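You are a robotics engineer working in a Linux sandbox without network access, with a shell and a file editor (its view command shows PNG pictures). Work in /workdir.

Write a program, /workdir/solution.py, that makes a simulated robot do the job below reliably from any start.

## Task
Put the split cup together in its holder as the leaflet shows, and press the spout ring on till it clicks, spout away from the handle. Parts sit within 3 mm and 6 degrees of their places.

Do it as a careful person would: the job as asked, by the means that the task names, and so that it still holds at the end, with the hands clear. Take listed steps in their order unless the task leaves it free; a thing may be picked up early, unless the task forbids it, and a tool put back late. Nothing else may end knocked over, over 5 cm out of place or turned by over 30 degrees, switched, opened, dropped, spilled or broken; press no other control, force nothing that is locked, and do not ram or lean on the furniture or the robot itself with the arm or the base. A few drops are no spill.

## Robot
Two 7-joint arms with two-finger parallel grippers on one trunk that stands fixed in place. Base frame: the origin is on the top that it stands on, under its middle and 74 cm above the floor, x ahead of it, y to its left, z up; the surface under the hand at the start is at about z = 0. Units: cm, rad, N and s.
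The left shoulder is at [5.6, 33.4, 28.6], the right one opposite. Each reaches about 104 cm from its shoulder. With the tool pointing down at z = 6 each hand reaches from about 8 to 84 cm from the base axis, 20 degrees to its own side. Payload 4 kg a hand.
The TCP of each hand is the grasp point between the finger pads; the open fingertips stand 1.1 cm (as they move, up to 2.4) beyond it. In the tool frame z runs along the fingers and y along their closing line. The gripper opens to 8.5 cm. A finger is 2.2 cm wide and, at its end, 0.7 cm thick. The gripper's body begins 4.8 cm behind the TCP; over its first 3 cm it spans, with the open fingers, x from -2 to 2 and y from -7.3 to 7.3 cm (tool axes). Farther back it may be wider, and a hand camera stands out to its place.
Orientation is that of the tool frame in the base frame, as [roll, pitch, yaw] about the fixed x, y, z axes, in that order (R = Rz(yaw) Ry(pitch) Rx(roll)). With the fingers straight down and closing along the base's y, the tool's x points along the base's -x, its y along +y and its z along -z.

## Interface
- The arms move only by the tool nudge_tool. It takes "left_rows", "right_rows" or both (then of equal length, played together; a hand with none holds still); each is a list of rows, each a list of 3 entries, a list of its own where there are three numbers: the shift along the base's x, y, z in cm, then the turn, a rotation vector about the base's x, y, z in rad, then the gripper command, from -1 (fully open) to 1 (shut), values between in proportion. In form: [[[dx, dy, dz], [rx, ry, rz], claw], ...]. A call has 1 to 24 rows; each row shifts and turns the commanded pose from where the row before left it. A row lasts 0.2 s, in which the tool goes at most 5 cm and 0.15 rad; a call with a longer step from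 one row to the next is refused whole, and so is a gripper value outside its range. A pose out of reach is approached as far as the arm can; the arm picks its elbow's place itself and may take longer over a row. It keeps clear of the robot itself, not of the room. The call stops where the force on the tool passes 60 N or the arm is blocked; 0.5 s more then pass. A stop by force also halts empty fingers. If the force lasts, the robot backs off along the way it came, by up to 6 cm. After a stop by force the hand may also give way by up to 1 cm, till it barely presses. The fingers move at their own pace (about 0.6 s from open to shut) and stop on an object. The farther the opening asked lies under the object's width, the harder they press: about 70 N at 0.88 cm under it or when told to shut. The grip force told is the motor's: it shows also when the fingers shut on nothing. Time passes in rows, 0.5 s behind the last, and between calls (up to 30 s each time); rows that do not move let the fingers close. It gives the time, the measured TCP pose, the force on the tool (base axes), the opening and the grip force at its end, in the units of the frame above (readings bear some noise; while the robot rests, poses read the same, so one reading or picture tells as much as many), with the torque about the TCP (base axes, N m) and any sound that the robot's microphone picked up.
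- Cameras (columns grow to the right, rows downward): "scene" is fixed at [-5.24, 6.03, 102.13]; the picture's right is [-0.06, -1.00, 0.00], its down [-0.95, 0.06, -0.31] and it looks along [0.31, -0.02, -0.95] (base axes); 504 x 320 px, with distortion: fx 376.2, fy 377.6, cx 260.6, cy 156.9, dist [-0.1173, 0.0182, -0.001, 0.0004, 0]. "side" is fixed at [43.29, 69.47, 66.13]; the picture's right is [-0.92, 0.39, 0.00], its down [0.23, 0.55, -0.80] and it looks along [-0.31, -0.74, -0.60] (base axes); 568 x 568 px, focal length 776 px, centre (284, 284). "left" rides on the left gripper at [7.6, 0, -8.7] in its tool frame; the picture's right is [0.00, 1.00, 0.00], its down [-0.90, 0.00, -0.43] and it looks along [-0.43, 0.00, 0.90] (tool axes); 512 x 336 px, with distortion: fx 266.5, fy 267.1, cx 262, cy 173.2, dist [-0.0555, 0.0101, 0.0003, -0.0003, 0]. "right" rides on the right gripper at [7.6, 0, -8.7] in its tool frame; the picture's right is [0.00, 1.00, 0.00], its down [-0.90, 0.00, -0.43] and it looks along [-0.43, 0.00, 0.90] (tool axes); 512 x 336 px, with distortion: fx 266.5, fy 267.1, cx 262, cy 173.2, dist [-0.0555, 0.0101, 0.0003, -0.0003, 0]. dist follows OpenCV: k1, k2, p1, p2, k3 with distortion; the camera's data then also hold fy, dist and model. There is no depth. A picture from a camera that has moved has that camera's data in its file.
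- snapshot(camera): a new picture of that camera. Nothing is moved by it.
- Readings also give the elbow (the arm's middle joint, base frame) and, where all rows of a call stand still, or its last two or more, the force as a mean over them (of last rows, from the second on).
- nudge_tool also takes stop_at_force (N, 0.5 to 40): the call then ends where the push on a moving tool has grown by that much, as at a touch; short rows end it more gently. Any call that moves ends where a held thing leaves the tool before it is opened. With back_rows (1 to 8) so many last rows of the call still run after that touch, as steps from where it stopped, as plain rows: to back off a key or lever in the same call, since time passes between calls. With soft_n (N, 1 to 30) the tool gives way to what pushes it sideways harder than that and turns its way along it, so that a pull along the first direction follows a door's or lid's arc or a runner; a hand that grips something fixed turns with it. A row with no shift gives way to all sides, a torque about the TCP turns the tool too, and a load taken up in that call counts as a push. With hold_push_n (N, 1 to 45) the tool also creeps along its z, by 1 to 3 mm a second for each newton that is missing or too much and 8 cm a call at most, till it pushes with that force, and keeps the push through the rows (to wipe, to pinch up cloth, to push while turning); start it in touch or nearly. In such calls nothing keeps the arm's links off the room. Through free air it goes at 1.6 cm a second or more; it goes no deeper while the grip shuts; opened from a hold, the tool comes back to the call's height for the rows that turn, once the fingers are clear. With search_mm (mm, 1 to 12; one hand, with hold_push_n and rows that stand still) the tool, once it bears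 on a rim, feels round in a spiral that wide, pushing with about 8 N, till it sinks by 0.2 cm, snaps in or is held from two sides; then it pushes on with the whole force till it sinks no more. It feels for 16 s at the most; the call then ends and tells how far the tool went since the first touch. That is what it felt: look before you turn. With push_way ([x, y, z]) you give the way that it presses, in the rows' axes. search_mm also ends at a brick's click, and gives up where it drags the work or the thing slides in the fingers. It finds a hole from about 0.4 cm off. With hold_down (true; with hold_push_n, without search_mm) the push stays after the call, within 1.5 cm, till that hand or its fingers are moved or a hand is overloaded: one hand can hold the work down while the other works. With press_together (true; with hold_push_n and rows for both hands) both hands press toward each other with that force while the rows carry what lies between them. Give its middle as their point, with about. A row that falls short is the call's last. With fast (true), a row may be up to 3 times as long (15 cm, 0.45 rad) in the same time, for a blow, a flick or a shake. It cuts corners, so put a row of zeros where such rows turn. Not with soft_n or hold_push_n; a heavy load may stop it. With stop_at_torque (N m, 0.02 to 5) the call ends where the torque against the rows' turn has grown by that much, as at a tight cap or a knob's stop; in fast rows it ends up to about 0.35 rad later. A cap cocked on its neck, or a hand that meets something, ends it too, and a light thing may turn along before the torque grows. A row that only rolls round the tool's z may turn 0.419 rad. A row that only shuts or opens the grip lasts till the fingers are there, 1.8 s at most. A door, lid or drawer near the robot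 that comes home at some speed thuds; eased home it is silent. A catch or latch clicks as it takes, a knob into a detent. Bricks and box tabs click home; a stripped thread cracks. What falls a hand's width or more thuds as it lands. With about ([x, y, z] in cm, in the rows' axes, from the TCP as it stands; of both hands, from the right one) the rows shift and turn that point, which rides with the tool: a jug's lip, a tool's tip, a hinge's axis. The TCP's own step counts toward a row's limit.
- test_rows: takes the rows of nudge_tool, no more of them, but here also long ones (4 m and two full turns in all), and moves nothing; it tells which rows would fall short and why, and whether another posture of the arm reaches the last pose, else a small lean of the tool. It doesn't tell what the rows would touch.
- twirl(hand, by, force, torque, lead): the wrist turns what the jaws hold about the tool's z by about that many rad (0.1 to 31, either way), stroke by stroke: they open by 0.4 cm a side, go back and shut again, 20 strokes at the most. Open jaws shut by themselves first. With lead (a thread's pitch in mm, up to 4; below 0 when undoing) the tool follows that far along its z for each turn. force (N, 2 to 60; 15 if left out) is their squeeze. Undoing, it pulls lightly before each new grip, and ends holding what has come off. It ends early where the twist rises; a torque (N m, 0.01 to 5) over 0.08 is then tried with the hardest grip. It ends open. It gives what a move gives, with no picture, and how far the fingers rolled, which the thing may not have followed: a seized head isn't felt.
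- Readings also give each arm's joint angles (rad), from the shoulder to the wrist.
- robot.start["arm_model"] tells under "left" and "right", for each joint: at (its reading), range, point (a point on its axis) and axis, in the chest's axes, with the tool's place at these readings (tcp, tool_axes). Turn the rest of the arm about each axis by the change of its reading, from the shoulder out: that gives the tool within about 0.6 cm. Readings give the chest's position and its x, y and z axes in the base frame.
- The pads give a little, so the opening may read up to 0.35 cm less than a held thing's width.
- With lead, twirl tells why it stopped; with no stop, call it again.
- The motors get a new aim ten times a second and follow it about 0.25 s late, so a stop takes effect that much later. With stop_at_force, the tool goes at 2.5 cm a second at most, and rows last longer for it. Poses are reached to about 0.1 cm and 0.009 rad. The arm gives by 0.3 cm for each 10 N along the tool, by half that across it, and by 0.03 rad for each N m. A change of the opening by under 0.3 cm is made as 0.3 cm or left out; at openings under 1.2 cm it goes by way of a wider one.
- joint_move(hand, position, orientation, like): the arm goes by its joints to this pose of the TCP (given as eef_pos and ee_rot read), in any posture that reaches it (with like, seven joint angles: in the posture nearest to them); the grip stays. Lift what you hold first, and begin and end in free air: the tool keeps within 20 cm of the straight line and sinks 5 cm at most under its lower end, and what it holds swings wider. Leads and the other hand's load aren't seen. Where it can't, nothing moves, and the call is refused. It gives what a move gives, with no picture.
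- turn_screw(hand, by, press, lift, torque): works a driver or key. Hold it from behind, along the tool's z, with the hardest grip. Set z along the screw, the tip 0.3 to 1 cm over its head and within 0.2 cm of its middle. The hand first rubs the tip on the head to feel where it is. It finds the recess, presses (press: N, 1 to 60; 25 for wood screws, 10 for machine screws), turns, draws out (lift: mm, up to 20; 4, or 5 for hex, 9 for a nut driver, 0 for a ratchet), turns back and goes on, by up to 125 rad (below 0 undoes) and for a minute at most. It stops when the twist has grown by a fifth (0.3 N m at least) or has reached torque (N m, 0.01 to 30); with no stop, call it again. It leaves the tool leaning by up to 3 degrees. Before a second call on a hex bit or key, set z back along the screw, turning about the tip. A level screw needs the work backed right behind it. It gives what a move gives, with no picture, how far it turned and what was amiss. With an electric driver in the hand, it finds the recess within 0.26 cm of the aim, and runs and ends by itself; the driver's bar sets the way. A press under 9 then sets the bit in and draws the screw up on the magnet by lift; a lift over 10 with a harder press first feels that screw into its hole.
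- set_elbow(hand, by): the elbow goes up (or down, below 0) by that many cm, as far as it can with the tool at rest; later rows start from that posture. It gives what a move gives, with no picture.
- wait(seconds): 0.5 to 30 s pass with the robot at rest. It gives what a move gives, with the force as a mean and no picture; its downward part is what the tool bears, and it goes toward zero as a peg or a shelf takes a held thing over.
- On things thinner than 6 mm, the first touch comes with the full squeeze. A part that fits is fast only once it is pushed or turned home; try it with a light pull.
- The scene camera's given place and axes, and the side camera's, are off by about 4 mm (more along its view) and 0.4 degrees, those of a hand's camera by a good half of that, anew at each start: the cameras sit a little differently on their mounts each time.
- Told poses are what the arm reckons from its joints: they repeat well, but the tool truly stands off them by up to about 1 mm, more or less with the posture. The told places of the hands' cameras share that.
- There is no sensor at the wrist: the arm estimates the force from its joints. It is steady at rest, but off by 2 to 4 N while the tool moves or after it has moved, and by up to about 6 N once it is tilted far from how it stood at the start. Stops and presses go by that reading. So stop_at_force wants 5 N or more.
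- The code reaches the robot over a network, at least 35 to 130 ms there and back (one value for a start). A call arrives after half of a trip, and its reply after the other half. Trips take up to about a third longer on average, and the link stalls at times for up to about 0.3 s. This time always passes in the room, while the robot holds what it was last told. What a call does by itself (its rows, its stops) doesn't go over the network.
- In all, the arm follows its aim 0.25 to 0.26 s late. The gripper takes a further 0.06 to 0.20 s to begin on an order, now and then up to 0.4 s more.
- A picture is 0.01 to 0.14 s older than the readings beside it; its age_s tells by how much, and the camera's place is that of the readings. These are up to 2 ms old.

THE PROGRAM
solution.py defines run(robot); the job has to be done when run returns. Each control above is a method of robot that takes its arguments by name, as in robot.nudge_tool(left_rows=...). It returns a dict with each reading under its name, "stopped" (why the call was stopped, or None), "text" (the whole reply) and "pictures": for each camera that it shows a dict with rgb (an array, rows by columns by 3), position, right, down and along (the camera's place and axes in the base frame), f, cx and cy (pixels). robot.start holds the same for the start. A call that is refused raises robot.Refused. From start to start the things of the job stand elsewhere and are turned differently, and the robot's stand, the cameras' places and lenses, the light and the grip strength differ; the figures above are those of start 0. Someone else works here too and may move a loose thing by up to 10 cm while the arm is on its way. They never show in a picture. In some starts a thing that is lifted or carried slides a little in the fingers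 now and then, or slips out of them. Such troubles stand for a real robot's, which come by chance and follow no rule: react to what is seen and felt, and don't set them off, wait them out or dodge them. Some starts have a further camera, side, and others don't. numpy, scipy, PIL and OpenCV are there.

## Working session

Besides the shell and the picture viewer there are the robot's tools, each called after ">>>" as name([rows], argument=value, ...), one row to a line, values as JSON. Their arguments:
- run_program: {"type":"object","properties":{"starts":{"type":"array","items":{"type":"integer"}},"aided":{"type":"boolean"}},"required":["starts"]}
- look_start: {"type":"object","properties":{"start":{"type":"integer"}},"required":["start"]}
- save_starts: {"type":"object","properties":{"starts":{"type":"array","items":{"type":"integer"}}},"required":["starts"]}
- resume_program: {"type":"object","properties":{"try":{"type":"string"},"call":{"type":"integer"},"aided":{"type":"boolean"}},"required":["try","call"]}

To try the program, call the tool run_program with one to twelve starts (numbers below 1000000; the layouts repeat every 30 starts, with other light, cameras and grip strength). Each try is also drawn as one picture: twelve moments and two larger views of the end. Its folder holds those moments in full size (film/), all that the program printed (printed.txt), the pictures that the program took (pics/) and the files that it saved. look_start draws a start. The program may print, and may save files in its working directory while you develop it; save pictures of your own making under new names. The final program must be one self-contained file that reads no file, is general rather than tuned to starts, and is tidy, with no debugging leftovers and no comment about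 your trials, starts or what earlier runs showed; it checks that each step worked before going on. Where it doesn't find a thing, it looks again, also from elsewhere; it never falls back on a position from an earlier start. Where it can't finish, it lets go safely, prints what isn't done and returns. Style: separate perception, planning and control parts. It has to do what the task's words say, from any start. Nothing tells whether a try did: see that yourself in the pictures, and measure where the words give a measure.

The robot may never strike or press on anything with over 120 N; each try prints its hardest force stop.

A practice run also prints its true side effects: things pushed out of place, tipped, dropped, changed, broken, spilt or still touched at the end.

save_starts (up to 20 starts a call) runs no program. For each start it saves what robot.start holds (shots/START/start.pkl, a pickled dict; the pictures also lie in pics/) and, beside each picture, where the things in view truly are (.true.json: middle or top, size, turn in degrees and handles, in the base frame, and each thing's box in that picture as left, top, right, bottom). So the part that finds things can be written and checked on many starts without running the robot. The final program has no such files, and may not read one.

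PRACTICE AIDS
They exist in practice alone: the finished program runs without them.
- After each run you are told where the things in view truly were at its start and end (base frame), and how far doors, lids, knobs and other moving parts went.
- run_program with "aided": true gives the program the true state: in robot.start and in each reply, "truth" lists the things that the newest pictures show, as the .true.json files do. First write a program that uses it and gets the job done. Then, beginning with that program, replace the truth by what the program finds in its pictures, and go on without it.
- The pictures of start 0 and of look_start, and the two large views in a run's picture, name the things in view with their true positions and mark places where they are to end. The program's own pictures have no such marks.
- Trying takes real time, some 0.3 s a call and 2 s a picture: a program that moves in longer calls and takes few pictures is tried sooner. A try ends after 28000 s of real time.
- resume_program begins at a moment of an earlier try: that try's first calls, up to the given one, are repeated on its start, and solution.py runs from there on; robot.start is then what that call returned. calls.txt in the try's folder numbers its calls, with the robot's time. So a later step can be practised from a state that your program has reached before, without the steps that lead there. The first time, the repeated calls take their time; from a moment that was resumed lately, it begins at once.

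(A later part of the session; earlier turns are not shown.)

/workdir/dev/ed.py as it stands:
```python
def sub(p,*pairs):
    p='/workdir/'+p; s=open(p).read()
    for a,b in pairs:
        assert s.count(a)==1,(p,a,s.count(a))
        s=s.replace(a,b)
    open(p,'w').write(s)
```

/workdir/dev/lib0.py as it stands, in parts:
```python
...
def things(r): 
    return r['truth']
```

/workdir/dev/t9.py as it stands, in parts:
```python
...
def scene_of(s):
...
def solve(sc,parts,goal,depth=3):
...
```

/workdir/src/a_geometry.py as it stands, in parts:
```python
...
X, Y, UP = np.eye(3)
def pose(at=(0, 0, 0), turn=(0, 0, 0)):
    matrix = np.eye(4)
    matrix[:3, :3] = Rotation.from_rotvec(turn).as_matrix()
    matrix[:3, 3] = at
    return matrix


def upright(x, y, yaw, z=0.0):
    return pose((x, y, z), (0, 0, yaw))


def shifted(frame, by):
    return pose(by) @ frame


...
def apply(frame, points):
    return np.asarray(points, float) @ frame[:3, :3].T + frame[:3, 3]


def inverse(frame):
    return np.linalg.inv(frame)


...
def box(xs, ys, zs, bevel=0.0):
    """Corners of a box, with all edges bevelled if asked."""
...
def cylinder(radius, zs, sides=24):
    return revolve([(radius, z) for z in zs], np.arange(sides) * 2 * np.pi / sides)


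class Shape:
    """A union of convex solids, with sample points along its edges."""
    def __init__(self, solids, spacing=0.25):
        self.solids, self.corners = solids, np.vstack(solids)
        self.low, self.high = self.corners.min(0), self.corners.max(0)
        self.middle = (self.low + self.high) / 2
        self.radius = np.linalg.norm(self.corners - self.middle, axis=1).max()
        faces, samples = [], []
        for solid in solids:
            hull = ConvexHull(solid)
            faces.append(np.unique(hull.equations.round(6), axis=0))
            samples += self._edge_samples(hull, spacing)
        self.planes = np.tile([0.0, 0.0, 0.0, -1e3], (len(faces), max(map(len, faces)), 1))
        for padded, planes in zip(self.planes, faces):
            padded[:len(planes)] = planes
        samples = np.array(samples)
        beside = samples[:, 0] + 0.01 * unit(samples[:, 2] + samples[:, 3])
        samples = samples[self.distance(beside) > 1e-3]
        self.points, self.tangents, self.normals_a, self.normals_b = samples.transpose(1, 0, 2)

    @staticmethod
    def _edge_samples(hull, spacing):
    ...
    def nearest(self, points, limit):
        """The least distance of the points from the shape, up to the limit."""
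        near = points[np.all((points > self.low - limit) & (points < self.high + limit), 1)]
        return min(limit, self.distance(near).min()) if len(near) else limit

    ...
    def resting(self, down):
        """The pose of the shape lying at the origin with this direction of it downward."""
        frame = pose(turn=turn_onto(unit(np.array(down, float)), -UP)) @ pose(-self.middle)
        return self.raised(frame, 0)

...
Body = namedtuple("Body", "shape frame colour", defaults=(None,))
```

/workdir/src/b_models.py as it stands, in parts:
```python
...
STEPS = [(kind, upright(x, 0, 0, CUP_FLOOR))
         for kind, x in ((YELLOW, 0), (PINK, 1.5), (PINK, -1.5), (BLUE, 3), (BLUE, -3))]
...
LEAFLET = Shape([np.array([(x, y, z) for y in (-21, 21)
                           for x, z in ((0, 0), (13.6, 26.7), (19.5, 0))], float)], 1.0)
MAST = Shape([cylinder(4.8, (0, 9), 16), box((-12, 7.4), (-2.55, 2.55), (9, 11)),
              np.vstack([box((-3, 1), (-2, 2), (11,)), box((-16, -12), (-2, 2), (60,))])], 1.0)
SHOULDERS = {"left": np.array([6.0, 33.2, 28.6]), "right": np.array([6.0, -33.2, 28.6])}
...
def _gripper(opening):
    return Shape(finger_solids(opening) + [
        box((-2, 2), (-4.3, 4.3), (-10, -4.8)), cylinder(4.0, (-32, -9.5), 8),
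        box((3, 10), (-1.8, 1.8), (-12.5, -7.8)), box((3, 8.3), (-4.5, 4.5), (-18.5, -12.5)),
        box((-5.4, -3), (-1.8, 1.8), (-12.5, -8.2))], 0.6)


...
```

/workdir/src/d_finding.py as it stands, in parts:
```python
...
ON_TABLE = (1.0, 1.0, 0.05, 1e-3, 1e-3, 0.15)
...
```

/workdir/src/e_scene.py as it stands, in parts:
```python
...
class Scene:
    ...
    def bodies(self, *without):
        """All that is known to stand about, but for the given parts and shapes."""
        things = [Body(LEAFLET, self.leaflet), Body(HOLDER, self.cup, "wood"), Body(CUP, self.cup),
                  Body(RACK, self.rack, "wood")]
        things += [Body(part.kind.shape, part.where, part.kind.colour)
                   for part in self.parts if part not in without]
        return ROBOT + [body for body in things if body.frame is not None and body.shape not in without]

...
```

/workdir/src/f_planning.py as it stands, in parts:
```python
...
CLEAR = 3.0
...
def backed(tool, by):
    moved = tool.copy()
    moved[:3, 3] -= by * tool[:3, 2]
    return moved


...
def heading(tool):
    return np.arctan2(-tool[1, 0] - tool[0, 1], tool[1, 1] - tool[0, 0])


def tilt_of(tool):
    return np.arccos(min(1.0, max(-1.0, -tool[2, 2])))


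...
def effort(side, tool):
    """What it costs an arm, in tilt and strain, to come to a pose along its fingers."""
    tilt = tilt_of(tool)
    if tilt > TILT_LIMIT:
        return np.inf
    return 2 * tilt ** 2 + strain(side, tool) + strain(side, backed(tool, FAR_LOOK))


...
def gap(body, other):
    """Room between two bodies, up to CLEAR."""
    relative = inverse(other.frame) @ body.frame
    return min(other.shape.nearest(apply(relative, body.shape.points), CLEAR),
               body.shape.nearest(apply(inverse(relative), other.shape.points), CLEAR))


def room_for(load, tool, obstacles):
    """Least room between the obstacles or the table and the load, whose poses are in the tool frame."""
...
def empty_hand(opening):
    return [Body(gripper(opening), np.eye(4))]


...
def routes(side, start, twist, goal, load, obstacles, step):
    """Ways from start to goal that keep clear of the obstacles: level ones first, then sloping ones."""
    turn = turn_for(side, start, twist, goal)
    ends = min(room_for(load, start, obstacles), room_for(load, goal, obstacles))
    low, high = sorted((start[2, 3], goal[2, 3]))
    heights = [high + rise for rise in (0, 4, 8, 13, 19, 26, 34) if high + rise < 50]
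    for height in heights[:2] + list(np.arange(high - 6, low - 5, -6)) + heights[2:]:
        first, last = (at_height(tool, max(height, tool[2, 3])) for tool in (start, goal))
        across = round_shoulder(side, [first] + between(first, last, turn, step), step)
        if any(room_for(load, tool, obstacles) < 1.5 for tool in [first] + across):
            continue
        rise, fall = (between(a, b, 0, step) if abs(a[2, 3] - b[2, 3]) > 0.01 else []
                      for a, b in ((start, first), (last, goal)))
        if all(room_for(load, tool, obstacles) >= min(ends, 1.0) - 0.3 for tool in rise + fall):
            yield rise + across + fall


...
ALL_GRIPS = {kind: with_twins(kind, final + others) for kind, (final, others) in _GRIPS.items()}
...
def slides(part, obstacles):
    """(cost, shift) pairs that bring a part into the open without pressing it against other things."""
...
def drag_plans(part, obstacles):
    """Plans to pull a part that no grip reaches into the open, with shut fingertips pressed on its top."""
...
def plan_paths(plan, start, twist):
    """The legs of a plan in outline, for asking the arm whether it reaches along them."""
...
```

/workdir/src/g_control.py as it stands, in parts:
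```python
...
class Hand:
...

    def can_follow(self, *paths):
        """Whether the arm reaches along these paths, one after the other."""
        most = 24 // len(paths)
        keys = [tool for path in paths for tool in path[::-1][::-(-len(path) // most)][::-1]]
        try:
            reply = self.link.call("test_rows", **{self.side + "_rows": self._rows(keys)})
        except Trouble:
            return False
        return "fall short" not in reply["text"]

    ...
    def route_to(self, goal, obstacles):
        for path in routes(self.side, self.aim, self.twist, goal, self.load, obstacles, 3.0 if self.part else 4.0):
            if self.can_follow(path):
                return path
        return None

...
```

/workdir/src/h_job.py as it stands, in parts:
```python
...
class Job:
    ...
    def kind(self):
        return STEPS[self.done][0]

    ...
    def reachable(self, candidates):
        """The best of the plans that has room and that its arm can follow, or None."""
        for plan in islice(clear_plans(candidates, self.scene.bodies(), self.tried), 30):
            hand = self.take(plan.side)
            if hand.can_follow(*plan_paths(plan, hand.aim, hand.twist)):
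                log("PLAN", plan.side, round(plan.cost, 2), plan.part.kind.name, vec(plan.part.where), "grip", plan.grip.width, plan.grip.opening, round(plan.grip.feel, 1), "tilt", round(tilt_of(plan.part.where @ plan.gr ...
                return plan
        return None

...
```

```bash
cd /workdir; cat dev/t7.py | head -40; cat > dev/p1.py <<'E'
from ed import sub
sub('src/a_geometry.py',
("""        self.points, self.tangents, self.normals_a, self.normals_b = samples.transpose(1, 0, 2)
""","""        self.points, self.tangents, self.normals_a, self.normals_b = samples.transpose(1, 0, 2)
        self.feelers = np.vstack([self.points, np.unique(self.corners.round(1), axis=0)])
"""))
sub('src/b_models.py',
("""MAST = Shape(""","""
# The room ends at the leaflet's back. The wall's origin is on its face.
WALL = Shape([box((0, 5), (-100, 100), (0, 100))], 50.0)
MAST = Shape("""),
("""        box((-2, 2), (-4.3, 4.3), (-10, -4.8)), cylinder(4.0, (-32, -9.5), 8),
""","""        box((-2, 2), (-4.3, 4.3), (-10, -4.8)), cylinder(4.0, (-26, -9.5), 8), cylinder(6.0, (-36, -26), 8),
"""))
sub('src/e_scene.py',
("""        things += [Body(part.kind.shape""","""        if self.leaflet is not None:
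            things.append(Body(WALL, pose(apply(self.leaflet, LEAFLET.corners)[:, 0].max() * X)))
        things += [Body(part.kind.shape"""))
sub('src/f_planning.py',
("""    return min(other.shape.nearest(apply(relative, body.shape.points), CLEAR),
               body.shape.nearest(apply(inverse(relative), other.shape.points), CLEAR))""",
"""    return min(other.shape.nearest(apply(relative, body.shape.feelers), CLEAR),
               body.shape.nearest(apply(inverse(relative), other.shape.feelers), CLEAR))"""),
("""            yield rise + across + fall
""","""            yield [leg for leg in (rise, across, fall) if leg]
"""),
('"""Ways from start to goal that keep clear of the obstacles: level ones first, then sloping ones."""',
 '"""Ways, in legs, from start to goal that keep clear of the obstacles: level ones first, then sloping ones."""'))
sub('src/g_control.py',
('''    def can_follow(self, *paths):
        """Whether the arm reaches along these paths, one after the other."""
        most = 24 // len(paths)
        keys = [tool for path in paths for tool in path[::-1][::-(-len(path) // most)][::-1]]
''','''    def can_follow(self, legs):
        """Whether the arm reaches along these paths, one after the other."""
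        stride = int(np.ceil(sum(map(len, legs)) / (24 - len(legs))))
        keys = [tool for leg in legs for tool in leg[::-stride][::-1]]
'''),
("""        for path in routes(self.side, self.aim, self.twist, goal, self.load, obstacles, 3.0 if self.part else 4.0):
            if self.can_follow(path):
                return path
""","""        for legs in routes(self.side, self.aim, self.twist, goal, self.load, obstacles, 3.0 if self.part else 4.0):
            if self.can_follow(legs):
                return sum(legs, [])
"""))
sub('src/h_job.py',
("hand.can_follow(*plan_paths(","hand.can_follow(plan_paths("))
E
cd dev; cd ..; PYTHONPATH=dev python3 dev/p1.py; dev/build.sh
cat > dev/t20.py <<'E'
from t9 import *
def case(seed):
    r=np.random.default_rng(seed)
    while True:
        s=int(r.integers(30)); n=int(r.choice(7,p=[.12,.12,.12,.12,.12,.25,.15]))
        sc=scene_of(s)
        if sc.rack is None or any(p.where is None for p in sc.parts): continue
        for p,(k,g) in zip(sc.parts[:n],STEPS): p.where=sc.cup@g; p.placed=True
        p=sc.parts[n]; a=p.where[:3,3]; b=sc.cup[:3,3]
        for _ in range(200):
            at=(a+(b-a)*r.uniform(0,1)+r.normal(0,7,3))*(1,1,0)
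            fr=shifted(upright(0,0,r.uniform(0,7))@p.kind.shape.resting(p.kind.downs[r.integers(len(p.kind.downs))]),at)
            if at[0]>-3 and min(gap(Body(p.kind.shape,shifted(fr,0.02*UP)),o) for o in sc.bodies(p))>0:
                p.where=fr; p.play=ON_TABLE
                return s,n,sc,p
if __name__=='__main__':
  for seed in (range(int(sys.argv[1]),int(sys.argv[2])) if sys.argv[1]!='-' else map(int,sys.argv[2:])):
    s,n,sc,p=case(seed); t=time.time(); at=apply(p.where,p.kind.shape.middle).round().astype(int)
    print(seed,'L',s,p.kind.name,at,' > '.join(solve(sc,[p],sc.cup@STEPS[n][1],4)),'%.1f'%(time.time()-t),flush=True)
E
cd dev; export OMP_NUM_THREADS=1 OPENBLAS_NUM_THREADS=1; (timeout 550 python3 t20.py 0 60 > /tmp/a.txt 2>&1 &  timeout 550 python3 t20.py 60 120 > /tmp/b.txt 2>&1; wait); cat /tmp/a.txt /tmp/b.txt
```

```text
from p0 import *
def vec(T): return np.concatenate([T[:3, 3], np.degrees(Rotation.from_matrix(T[:3, :3]).as_rotvec())]).round(2)
def tr(s):
    out={'div':[]}
    for t in TR.truth(s):
        c=t['centre']; a=np.radians(t['yaw']); n=t['name']
        if 'leaflet' in n: out['leaflet']=upright(c[0],c[1],a+np.pi/2)@pose((-9.65,0,0))
        elif 'split' in n: out['cup']=upright(c[0],c[1]+0.6,0)
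        elif 'rack' in n: out['rack']=upright(c[0],c[1],a+np.pi/2)
        elif 'handle' in n: out['handle']=upright(c[0],c[1],a)
        elif 'ring' in n: out['ring']=upright(c[0],c[1],a)@pose((0,0.8,0))
        else: out['div'].append(({'wide':'yellow','medium':'pink','narrow':'blue'}[n.split()[0]],upright(c[0],c[1],a,0.6)))
    return out
def err(a,b,sym=1):
    if a is None or b is None: return '  NONE '
    d=inverse(b)@a; return '%.1f/%.0f'%(np.linalg.norm(d[:2,3]),np.degrees(wrap(sym*yaw_of(d))/sym))
def survey_views(s):
    d=[d for d in glob.glob(f'../runs/0*_start{s}') if d.split('/')[-1][:3] in ('008','009','010')][0]
    return [lv(f) for f in sorted(glob.glob(d+'/pics/*.png')) if '000_' not in f and 'scene' not in f]
if __name__=='__main__':
  for s in map(int,sys.argv[1:]):
    T=tr(s); views=survey_views(s); t=time.time(); ts=[]
    leaf=find_leaflet(views); ts.append(time.time()-t)
    others=[(MAST,np.eye(4))]+([(LEAFLET,leaf)] if leaf is not None else [])
    cup=find_cup(views,others); ts.append(time.time()-t)
    others+=[(CUP,cup),(HOLDER,cup)]
    rack=find_rack(views,others); ts.append(time.time()-t)
    dv={c:find_racked(views,rack,c) for c in DIVIDERS}; ts.append(time.time()-t)
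    ring=find_resting(views,RING,'teal',turned(np.eye(4)),8,others); ts.append(time.time()-t)
    handle=find_resting(views,HANDLE,'teal',turned(np.eye(4)),2,others); ts.append(time.time()-t)
    print(s,'leaf',err(leaf,T['leaflet']),'cup',err(cup,T['cup']),'rack',err(rack,T.get('rack'),2),'ring',err(ring[0][1],T['ring']),[round(float(m),2) for m,_ in ring],'handle',err(handle[0][1],T['handle']),[round(float(m),2) for m,_ in handle],
      ' '.join(c[0]+':'+','.join('%.2f'%m for m,_ in v[:3])+'(%.1f)'%max(min(np.linalg.norm(f[:2,3]-p[:2,3]) for cc,p in T['div'] if cc==c) for _,f in v[:1+(c!='yellow')]) for c,v in dv.items()),np.diff([0]+ts).round(1),flush=True)
1987 solution.py
0 L 25 pink divider [20 15  0] Sr6.0/t0.0,0.0/w7.5f[ 42 -30   0] > r4.4/t0.8,0.8/w2.4f 2.0
1 L 14 spout ring [10 -5  1] r0.4/t0.2,0.2/w0.4 0.2
2 L 25 pink divider [14 17  0] Sr6.0/t0.0,0.0/w7.5f[ 42 -30   0] > r4.4/t0.8,0.8/w2.4f 1.8
3 L 24 pink divider [19 34  0] Sr6.1/t0.0,0.0/w7.5f[36 26  0] > l4.4/t0.8,0.8/w2.4f 1.5
4 L 21 blue divider [16 17  0] Sr5.2/t0.0,0.0/w6.9f[18 -6  0] > r4.4/t0.8,0.8/w2.4f 2.1
5 L 20 handle [27 -1  2] l2.3/t0.4,0.4/w1.4 0.4
6 L 13 pink divider [17 11  0] Sr6.1/t0.0,0.0/w7.5f[ 52 -30   0] > r4.4/t0.8,0.8/w2.4f 2.0
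7 L 28 spout ring [ 19 -16   1] l0.2/t0.0,0.0/w0.4 0.1
8 L 21 spout ring [ 31 -35   1] r0.4/t0.2,0.2/w0.4 0.1
9 L 12 pink divider [34 18  0] Sl6.0/t0.0,0.0/w7.5f[42 24  0] > r4.4/t0.8,0.8/w2.4f 1.9
10 L 23 pink divider [11 17  0] Sr6.0/t0.0,0.0/w7.5f[ 48 -32   0] > r4.4/t0.8,0.8/w2.4f 1.7
11 L 4 blue divider [10 20  0] Sr5.2/t0.0,0.0/w6.9f[ 26 -12   0] > l4.4/t0.7,0.9/w2.4f 1.6
12 L 18 spout ring [35 -8  1] r0.2/t0.0,0.0/w0.4 0.1
13 L 25 handle [33 13  1] Sl7.2/t0.1,0.9/w4.8f[ 42 -26   3] > r0.0/t0.0,0.0/w1.4 2.6
14 L 4 blue divider [13 24  0] Sr6.0/t0.0,0.0/w6.9f[ 26 -12   0] > l4.4/t0.8,0.8/w2.4f 1.6
15 L 27 handle [42 -1  2] l4.4/t1.0,0.6/w1.4 0.0
16 L 16 blue divider [27 29  0] Sr6.5/t0.0,0.0/w2.4f[46 26  0] > l4.4/t0.8,0.8/w2.4f 1.9
17 L 22 pink divider [11  8  0] Sr6.4/t0.0,0.0/w2.4f[ 34 -40   0] > r4.4/t0.8,0.8/w2.4f 1.8
18 L 11 pink divider [5 9 0] Sr6.1/t0.0,0.0/w7.5f[ 48 -28   0] > l4.4/t0.7,0.9/w2.4f 1.9
19 L 12 pink divider [34 14  0] Sl6.0/t0.0,0.0/w7.5f[42 24  0] > l4.4/t0.8,0.8/w2.4f 2.1
20 L 8 pink divider [9 6 0] Sr6.7/t0.4,0.4/w7.5f[ 34 -30   0] > l4.4/t0.8,0.8/w2.4f 1.7
21 L 9 handle [36  1  1] Sl8.3/t0.1,0.9/w4.4f[ 49 -22   3] > r0.0/t0.0,0.0/w1.4 2.9
22 L 23 pink divider [17 23  0] Sr6.0/t0.0,0.0/w7.5f[ 48 -32   0] > r4.4/t0.8,0.8/w2.4f 1.7
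23 L 1 handle [15 -1  1] Sl7.0/t0.3,0.9/w4.8f[ 38 -14   3] > r0.0/t0.0,0.0/w1.4 2.7
24 L 11 blue divider [16 44  0] Sr6.6/t0.4,0.4/w6.9f[ 34 -32   0] > l4.4/t0.8,0.8/w2.4f 1.7
25 L 15 yellow divider [38 20  0] Sr6.2/t0.0,0.0/w2.4f[ 34 -36   0] > r4.4/t0.7,0.9/w2.4f 1.8
26 L 25 pink divider [42  9  0] Sl6.3/t0.0,0.0/w7.5f[34 40  0] > r4.4/t0.8,0.8/w2.4f 2.1
27 L 0 pink divider [ 30 -12   0] Sl6.4/t0.0,0.0/w2.4f[36 38  0] > r4.4/t0.8,0.8/w2.4f 1.9
28 L 19 spout ring [ 31 -14   1] l0.2/t0.0,0.0/w0.4 0.1
29 L 28 blue divider [15 30  0] Sr5.4/t0.0,0.0/w6.9f[ 38 -38   0] > l4.4/t0.8,0.8/w2.4f 1.8
30 L 3 blue divider [35 10  0] Sr6.4/t0.0,0.0/w6.9f[ 40 -32   0] > l4.4/t0.8,0.8/w2.4f 2.4
31 L 16 yellow divider [36  8  0] Sl6.1/t0.0,0.0/w7.5f[46 26  0] > l4.5/t0.8,0.8/w2.4f 1.4
32 L 4 blue divider [17 34  0] l5.6/t0.8,0.8/w2.4f 0.0
33 L 13 spout ring [22 -8  1] l0.2/t0.0,0.0/w0.4 0.1
34 L 1 spout ring [ 25 -11   1] r0.2/t0.0,0.0/w0.4 0.1
35 L 3 blue divider [40  7  0] r4.9/t0.7,0.9/w2.4f 0.1
36 L 11 blue divider [22 20  0] Sr5.2/t0.0,0.0/w6.9f[ 34 -32   0] > l4.4/t0.8,0.8/w2.4f 1.9
37 L 4 handle [17 -6  1] Sl8.7/t0.1,0.9/w4.8f[ 26 -12   3] > r0.0/t0.0,0.0/w1.4 2.4
38 L 7 pink divider [22 20  0] Sr6.1/t0.0,0.0/w7.5f[18 -6  0] > r4.4/t0.8,0.8/w2.4f 2.7
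39 L 29 blue divider [20  6  0] l4.4/t0.7,0.9/w2.4f 0.0
40 L 16 handle [ 16 -17   2] l0.0/t0.0,0.0/w1.4 0.0
41 L 19 handle [20 -9  1] Sl4.2/t0.8,0.8/w4.4f[38 38  2] > l0.0/t0.0,0.0/w1.4 3.5
42 L 2 blue divider [ 0 11  0] Sr5.2/t0.0,0.0/w6.9f[ 36 -30   0] > l4.4/t0.8,0.8/w2.4f 3.2
43 L 15 yellow divider [16  7  0] Sr6.0/t0.0,0.0/w7.5f[ 34 -36   0] > r4.4/t0.8,0.8/w2.4f 3.0
44 L 20 pink divider [12 22  0] Sr6.8/t0.4,0.4/w7.5f[ 34 -26   0] > l4.4/t0.8,0.8/w2.4f 2.4
45 L 27 blue divider [17 14  0] Sr5.2/t0.0,0.0/w6.9f[ 42 -32   0] > l4.4/t0.8,0.8/w2.4f 2.7
46 L 15 yellow divider [16 14  0] Sr6.0/t0.0,0.0/w7.5f[ 34 -36   0] > r4.4/t0.8,0.8/w2.4f 1.6
47 L 2 handle [31  0  2] Sr2.6/t0.0,0.0/w1.4[ 36 -30   2] > l2.6/t1.0,0.6/w1.4 3.1
48 L 3 blue divider [24 29  0] Sr5.2/t0.0,0.0/w6.9f[ 40 -32   0] > l4.4/t0.8,0.8/w2.4f 2.1
49 L 1 blue divider [20 19  0] Sr6.0/t0.0,0.0/w7.5f[ 38 -16   0] > r4.4/t0.8,0.8/w2.4f 2.7
50 L 23 handle [8 7 1] Sr4.2/t0.8,0.8/w4.4f[ 48 -32   2] > r0.0/t0.0,0.0/w1.4 2.0
51 L 11 pink divider [35  5  0] Sr6.6/t0.0,0.0/w7.5f[ 48 -28   0] > l4.4/t0.7,0.9/w2.4f 1.8
52 L 28 blue divider [ 6 23  0] Sr5.4/t0.0,0.0/w6.9f[ 38 -38   0] > l4.4/t0.8,0.8/w2.4f 1.8
53 L 22 handle [44  5  2] l0.0/t0.0,0.0/w1.4 0.0
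54 L 9 blue divider [15 14  0] Sr5.2/t0.0,0.0/w6.9f[ 50 -22   0] > l4.4/t0.8,0.8/w2.4f 2.0
55 L 28 spout ring [ 36 -25   1] r0.2/t0.0,0.0/w0.4 0.1
56 L 11 yellow divider [17 20  0] Sr6.1/t0.0,0.0/w7.5f[ 48 -28   0] > l4.4/t0.7,0.9/w2.4f 1.6
57 L 1 blue divider [16 22  0] Sr5.2/t0.0,0.0/w6.9f[ 38 -16   0] > r4.4/t0.8,0.8/w2.4f 2.3
58 L 15 spout ring [ 25 -16   1] l0.2/t0.0,0.0/w0.4 0.1
59 L 23 handle [ 10 -20   2] Sl3.1/t0.7,0.9/w1.4[ 48 -32   2] > r0.0/t0.0,0.0/w1.4 2.0
60 L 5 yellow divider [37 37  0] Sl6.0/t0.0,0.0/w7.5f[ 32 -20   0] > r4.4/t0.8,0.8/w2.4f 2.0
61 L 12 handle [19  6  2] r0.3/t0.0,0.0/w1.4 0.1
62 L 13 handle [ 18 -10   2] r0.6/t0.2,0.2/w1.4 0.0
63 L 13 spout ring [ 19 -19   1] l0.2/t0.0,0.0/w0.4 0.2
64 L 15 blue divider [39 22  0] Sl5.3/t0.0,0.0/w6.9f[42 34  0] > r4.4/t0.8,0.8/w2.4f 2.1
65 L 5 blue divider [27 13  0] Sr5.8/t0.0,0.0/w6.9f[ 32 -20   0] > l4.4/t0.7,0.9/w2.4f 2.5
66 L 28 handle [ 14 -16   1] Sl4.1/t0.8,0.8/w4.4f[ 48 -26   2] > r0.0/t0.0,0.0/w1.4 2.3
67 L 23 pink divider [16 24  0] Sr6.0/t0.0,0.0/w7.5f[ 48 -32   0] > r4.4/t0.8,0.8/w2.4f 1.8
68 L 14 handle [ 47 -20   2] r0.0/t0.0,0.0/w1.4 0.0
69 L 1 blue divider [22  7  0] l4.6/t0.8,0.8/w2.4f 0.0
70 L 19 handle [16 10  2] r0.0/t0.0,0.0/w1.4 0.0
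71 L 28 blue divider [ 9 15  0] Sr6.0/t0.0,0.0/w7.5f[ 48 -26   0] > l4.4/t0.7,0.9/w2.4f 1.7
72 L 28 yellow divider [ 7 16  0] r4.6/t0.7,0.9/w2.4f 0.1
73 L 24 pink divider [39  9  0] Sr6.0/t0.0,0.0/w7.5f[36 26  0] > l4.4/t0.8,0.8/w2.4f 2.2
74 L 5 blue divider [39 12  0] Sr5.7/t0.0,0.0/w6.9f[ 32 -20   0] > l4.4/t0.7,0.9/w2.4f 2.8
75 L 19 pink divider [43  7  0] Sl7.6/t0.4,0.4/w7.5f[52 32  0] > l4.4/t0.8,0.8/w2.4f 1.7
76 L 16 spout ring [ 36 -35   1] r0.4/t0.0,0.0/w0.4 0.1
77 L 1 blue divider [16 18  0] Sr5.2/t0.0,0.0/w6.9f[ 38 -16   0] > r4.4/t0.8,0.8/w2.4f 2.4
78 L 21 spout ring [ 51 -22   1] r0.2/t0.0,0.0/w0.4 0.1
79 L 3 yellow divider [50 37  0] Sl6.1/t0.0,0.0/w7.5f[34 36  0] > l4.4/t0.8,0.8/w2.4f 1.6
80 L 27 yellow divider [18 15  0] Sr6.0/t0.0,0.0/w7.5f[ 42 -32   0] > l4.4/t0.8,0.8/w2.4f 1.6
81 L 1 pink divider [42 18  0] Sr6.2/t0.0,0.0/w2.4f[ 38 -16   0] > r4.4/t0.8,0.8/w2.4f 2.5
82 L 21 spout ring [ 26 -27   1] l0.2/t0.0,0.0/w0.4 0.1
83 L 22 yellow divider [38 12  0] Sr6.9/t0.4,0.4/w2.4f[44 28  0] > l4.4/t0.8,0.8/w2.4f 2.0
84 L 19 spout ring [ 34 -23   1] l0.2/t0.0,0.0/w0.4 0.1
85 L 21 blue divider [20 16  0] Sr5.2/t0.0,0.0/w6.9f[18 -6  0] > r4.4/t0.8,0.8/w2.4f 1.9
86 L 28 pink divider [ 4 19  0] r4.7/t0.7,0.9/w2.4f 0.1
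87 L 18 handle [46 -1  2] l4.7/t0.8,0.8/w1.4 0.0
88 L 15 handle [35 15  2] l2.4/t0.0,0.0/w1.4 0.2
89 L 25 handle [ 36 -13   2] r0.0/t0.0,0.0/w1.4 0.0
90 L 19 handle [12 10  1] Sr4.3/t0.8,0.8/w4.4f[38 38  2] > l0.1/t0.0,0.0/w1.4 2.5
91 L 22 spout ring [ 39 -18   1] l0.2/t0.0,0.0/w0.4 0.1
92 L 13 yellow divider [19 17  0] Sr6.0/t0.0,0.0/w7.5f[ 52 -30   0] > r4.4/t0.8,0.8/w2.4f 1.8
93 L 28 blue divider [ 8 15  0] Sr5.5/t0.0,0.0/w6.9f[ 38 -38   0] > l4.4/t0.8,0.8/w2.4f 2.0
94 L 1 handle [34 -7  1] Sl5.5/t0.4,0.9/w4.4f[ 38 -14   3] > l0.0/t0.0,0.0/w1.4 2.6
95 L 13 spout ring [ 34 -19   1] l0.2/t0.0,0.0/w0.4 0.1
96 L 24 handle [34  6  2] r1.5/t0.2,0.2/w1.4 0.3
97 L 4 blue divider [33 -2  0] Sl5.2/t0.0,0.0/w6.9f[ 26 -12   0] > l4.4/t0.8,0.8/w2.4f 2.0
98 L 10 spout ring [ 30 -18   1] l0.2/t0.0,0.0/w0.4 0.1
99 L 28 blue divider [ 8 18  0] Sr5.3/t0.0,0.0/w6.9f[ 48 -26   0] > l4.4/t0.7,0.9/w2.4f 1.9
100 L 23 blue divider [12  2  0] Sr6.5/t0.4,0.4/w6.9f[ 48 -32   0] > r4.5/t0.7,0.9/w2.4f 2.1
101 L 9 pink divider [26 19  0] DRAG > Sr-0.8/t0.0,0.0/w0.0[29 19  0] > Sr6.3/t0.0,0.0/w2.4f[ 50 -22   0] > l4.4/t0.8,0.8/w2.4f 6.5
102 L 13 blue divider [16 16  0] Sr5.2/t0.0,0.0/w6.9f[ 52 -30   0] > r4.4/t0.8,0.8/w2.4f 2.9
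103 L 16 pink divider [10  9  0] Sr6.4/t0.0,0.0/w7.5f[ 46 -40   0] > r4.4/t0.8,0.8/w2.4f 1.5
104 L 21 handle [39 -9  1] Sr4.2/t0.8,0.8/w4.4f[18 -6  2] > l0.0/t0.0,0.0/w1.4 2.6
105 L 8 spout ring [  8 -16   1] l0.2/t0.0,0.0/w0.4 0.1
106 L 16 yellow divider [30  8  0] Sl6.3/t0.0,0.0/w2.4f[46 26  0] > l4.5/t0.8,0.8/w2.4f 1.7
107 L 3 blue divider [26 20  0] Sr5.2/t0.0,0.0/w6.9f[ 40 -32   0] > l4.4/t0.8,0.8/w2.4f 2.2
108 L 0 handle [ 4 16  1] Sl4.2/t0.8,0.8/w4.4f[ 44 -28   2] > r0.0/t0.0,0.0/w1.4 2.2
109 L 16 handle [15 -3  2] Sl7.9/t0.0,0.9/w1.4[46 27  3] > l0.0/t0.0,0.0/w1.4 4.6
110 L 27 handle [ 30 -14   2] l0.0/t0.0,0.0/w1.4 0.0
111 L 14 pink divider [19 22  0] Sr6.1/t0.0,0.0/w7.5f[38 26  0] > l4.4/t0.7,0.9/w2.4f 1.8
112 L 5 handle [35 11  1] Sr6.2/t0.4,0.9/w4.4f[ 32 -20   3] > l0.0/t0.0,0.0/w1.4 2.4
113 L 8 pink divider [ 21 -23   0] Sl6.3/t0.0,0.0/w2.4f[ 34 -30   0] > l4.4/t0.8,0.8/w2.4f 2.1
114 L 4 pink divider [32 -4  0] Sl7.7/t0.4,0.4/w7.5f[ 26 -12   0] > l4.4/t0.8,0.8/w2.4f 1.6
115 L 18 handle [41  7  1] Sr6.3/t0.4,0.9/w4.4f[20 -8  3] > l0.0/t0.0,0.0/w1.4 2.9
116 L 7 spout ring [ 26 -10   1] l0.2/t0.0,0.0/w0.4 0.1
117 L 3 pink divider [30 20  0] Sr6.1/t0.0,0.0/w7.5f[18  2  0] > l4.4/t0.7,0.9/w2.4f 2.2
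118 L 11 spout ring [ 24 -10   1] l0.2/t0.0,0.0/w0.4 0.1
119 L 12 handle [17 -7  2] r0.1/t0.0,0.0/w1.4 0.0
```

```bash
cd /workdir/dev; cat > t21.py <<'E'
from t9 import *
sc=scene_of(0); p=sc.parts[0]; p.where=pose((37.2,-10.23,0.15),np.radians([-124.6,5.7,124.6])); p.play=ON_TABLE
goal=sc.cup@STEPS[0][1]
print(apply(p.where,p.kind.shape.middle), sc.leaflet[:3,3])
print('slides',slides(p,sc.bodies(p)))
print(len(drag_plans(p,sc.bodies(p))))
for g in ALL_GRIPS[p.kind]:
    t=p.where@g.tool
    if tilt_of(t)<1 and g.width>1: print(g.width,round(tilt_of(t),2),t[:3,3].round(1),round(heading(t),1),[round(effort(s,t),1) for s in SHOULDERS],[round(room_for(empty_hand(g.opening),backed(t,b),sc.bodies(p)),2) for b in (0,3.5,10)])
print(solve(sc,[p],goal,4))
E
python3 t21.py
```

```text
[32.47  -9.797  0.15 ] [39.287  5.541  0.   ]
slides []
0
2.4 0.97 [27.2 -9.3  1.2] -0.1 [np.float64(1.9), np.float64(2.1)] [np.float64(-2.62), np.float64(-1.7), np.float64(-1.59)]
2.4 0.97 [27.2 -9.3  1.2] 3.1 [np.float64(1.9), np.float64(2.1)] [np.float64(-1.29), np.float64(-1.7), np.float64(-1.59)]
2.4 0.77 [27.3 -9.3  1.5] -0.1 [np.float64(1.2), np.float64(2.3)] [np.float64(-1.02), np.float64(-1.58), np.float64(-0.75)]
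2.4 0.77 [27.3 -9.3  1.5] 3.1 [np.float64(1.2), np.float64(2.3)] [np.float64(-1.02), np.float64(-1.58), np.float64(-0.75)]
2.4 0.7 [27.5 -9.3  3. ] 3.1 [np.float64(1.0), np.float64(2.3)] [np.float64(-0.82), np.float64(-1.18), np.float64(0.5)]
2.4 0.7 [27.5 -9.3  3. ] -0.1 [np.float64(1.0), np.float64(2.3)] [np.float64(-0.82), np.float64(-1.18), np.float64(0.5)]
2.4 0.8 [27.2 -9.3  3. ] 3.1 [np.float64(1.3), np.float64(2.3)] [np.float64(-0.95), np.float64(-1.78), np.float64(-1.12)]
2.4 0.8 [27.2 -9.3  3. ] -0.1 [np.float64(1.3), np.float64(2.3)] [np.float64(-0.95), np.float64(-1.78), np.float64(-1.12)]
2.4 0.9 [26.8 -9.3  2.8] 3.1 [np.float64(1.6), np.float64(2.2)] [np.float64(-1.44), np.float64(-1.72), np.float64(-1.74)]
2.4 0.9 [26.8 -9.3  2.8] -0.1 [np.float64(1.6), np.float64(2.2)] [np.float64(-1.44), np.float64(-1.72), np.float64(-1.74)]
2.4 0.8 [30.1 -9.6  3. ] 3.1 [np.float64(1.6), np.float64(1.3)] [np.float64(-5.54), np.float64(-6.33), np.float64(-6.0)]
2.4 0.8 [30.1 -9.6  3. ] -0.1 [np.float64(2.2), np.float64(2.8)] [np.float64(-3.42), np.float64(-3.26), np.float64(-4.06)]
7.5 0.8 [33.7 -7.3  2.3] 1.5 [np.float64(inf), np.float64(inf)] [np.float64(-1.1), np.float64(0.02), np.float64(2.03)]
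7.5 0.8 [33.7 -7.3  2.3] -1.7 [np.float64(inf), np.float64(inf)] [np.float64(-1.1), np.float64(0.02), np.float64(2.03)]
7.5 0.8 [ 33.1 -14.    2.3] 1.5 [np.float64(inf), np.float64(2.9)] [np.float64(-0.39), np.float64(1.09), 3.0]
7.5 0.8 [ 33.1 -14.    2.3] -1.7 [np.float64(inf), np.float64(2.9)] [np.float64(-0.39), np.float64(1.09), 3.0]
2.4 0.4 [28.6 -9.4  3.1] 3.1 [np.float64(0.3), np.float64(0.3)] [np.float64(-0.24), np.float64(0.54), np.float64(1.01)]
2.4 0.4 [28.6 -9.4  3.1] -0.1 [np.float64(0.8), np.float64(1.2)] [np.float64(-0.24), np.float64(2.27), 3.0]
7.5 0.4 [33.8 -6.3  2.2] 1.5 [np.float64(0.3), np.float64(0.4)] [np.float64(-0.48), np.float64(0.99), np.float64(2.95)]
7.5 0.4 [33.8 -6.3  2.2] -1.7 [np.float64(1.6), np.float64(0.3)] [np.float64(-0.48), np.float64(0.99), np.float64(2.95)]
7.5 0.4 [ 33.2 -13.    2.2] 1.5 [np.float64(0.4), np.float64(1.0)] [np.float64(-0.34), np.float64(0.97), 3.0]
7.5 0.4 [ 33.2 -13.    2.2] -1.7 [np.float64(1.8), np.float64(1.0)] [np.float64(-0.34), np.float64(0.97), 3.0]
2.4 0.0 [28.3 -9.4  2.9] 3.1 [np.float64(0.0), np.float64(0.0)] [np.float64(0.23), np.float64(2.11), 3.0]
2.4 0.0 [28.3 -9.4  2.9] -0.1 [np.float64(0.1), np.float64(0.2)] [np.float64(0.23), np.float64(2.11), 3.0]
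7.5 0.0 [33.8 -6.6  1.9] 1.5 [np.float64(0.0), np.float64(0.6)] [np.float64(-0.39), np.float64(1.2), 3.0]
7.5 0.0 [33.8 -6.6  1.9] -1.7 [np.float64(0.7), np.float64(0.0)] [np.float64(-0.39), np.float64(1.2), 3.0]
7.5 0.0 [ 33.2 -13.2   1.9] 1.5 [np.float64(0.0), np.float64(0.3)] [np.float64(-0.36), np.float64(0.97), 3.0]
7.5 0.0 [ 33.2 -13.2   1.9] -1.7 [np.float64(1.0), np.float64(0.0)] [np.float64(-0.36), np.float64(0.97), 3.0]
2.4 0.4 [28.4 -9.4  3.1] 3.1 [np.float64(0.3), np.float64(1.0)] [np.float64(0.16), np.float64(0.53), np.float64(2.05)]
2.4 0.4 [28.4 -9.4  3.1] -0.1 [np.float64(0.3), np.float64(1.0)] [np.float64(0.16), np.float64(0.53), np.float64(2.05)]
7.5 0.4 [33.7 -6.8  2.2] 1.5 [np.float64(0.3), np.float64(1.6)] [np.float64(-0.5), np.float64(0.96), 3.0]
7.5 0.4 [33.7 -6.8  2.2] -1.7 [np.float64(0.5), np.float64(0.3)] [np.float64(-0.5), np.float64(0.96), 3.0]
7.5 0.4 [ 33.1 -13.5   2.2] 1.5 [np.float64(0.3), np.float64(1.3)] [np.float64(-0.48), np.float64(0.98), 3.0]
7.5 0.4 [ 33.1 -13.5   2.2] -1.7 [np.float64(0.7), np.float64(0.3)] [np.float64(-0.48), np.float64(0.98), 3.0]
2.4 0.8 [27.2 -9.3  3. ] 3.1 [np.float64(1.3), np.float64(2.3)] [np.float64(-0.94), np.float64(-1.77), np.float64(-1.1)]
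2.4 0.8 [27.2 -9.3  3. ] -0.1 [np.float64(1.3), np.float64(2.3)] [np.float64(-0.94), np.float64(-1.77), np.float64(-1.1)]
7.5 0.8 [33.8 -5.8  2.3] 1.5 [np.float64(1.3), np.float64(3.1)] [np.float64(-1.13), np.float64(-0.04), np.float64(2.0)]
7.5 0.8 [33.8 -5.8  2.3] -1.7 [np.float64(1.3), np.float64(1.3)] [np.float64(-1.13), np.float64(-0.04), np.float64(0.2)]
7.5 0.8 [ 33.2 -12.5   2.3] 1.5 [np.float64(1.3), np.float64(2.9)] [np.float64(-1.11), np.float64(-0.01), np.float64(1.71)]
7.5 0.8 [ 33.2 -12.5   2.3] -1.7 [np.float64(1.3), np.float64(1.3)] [np.float64(-1.11), np.float64(-0.01), np.float64(1.71)]
['NONE']
```

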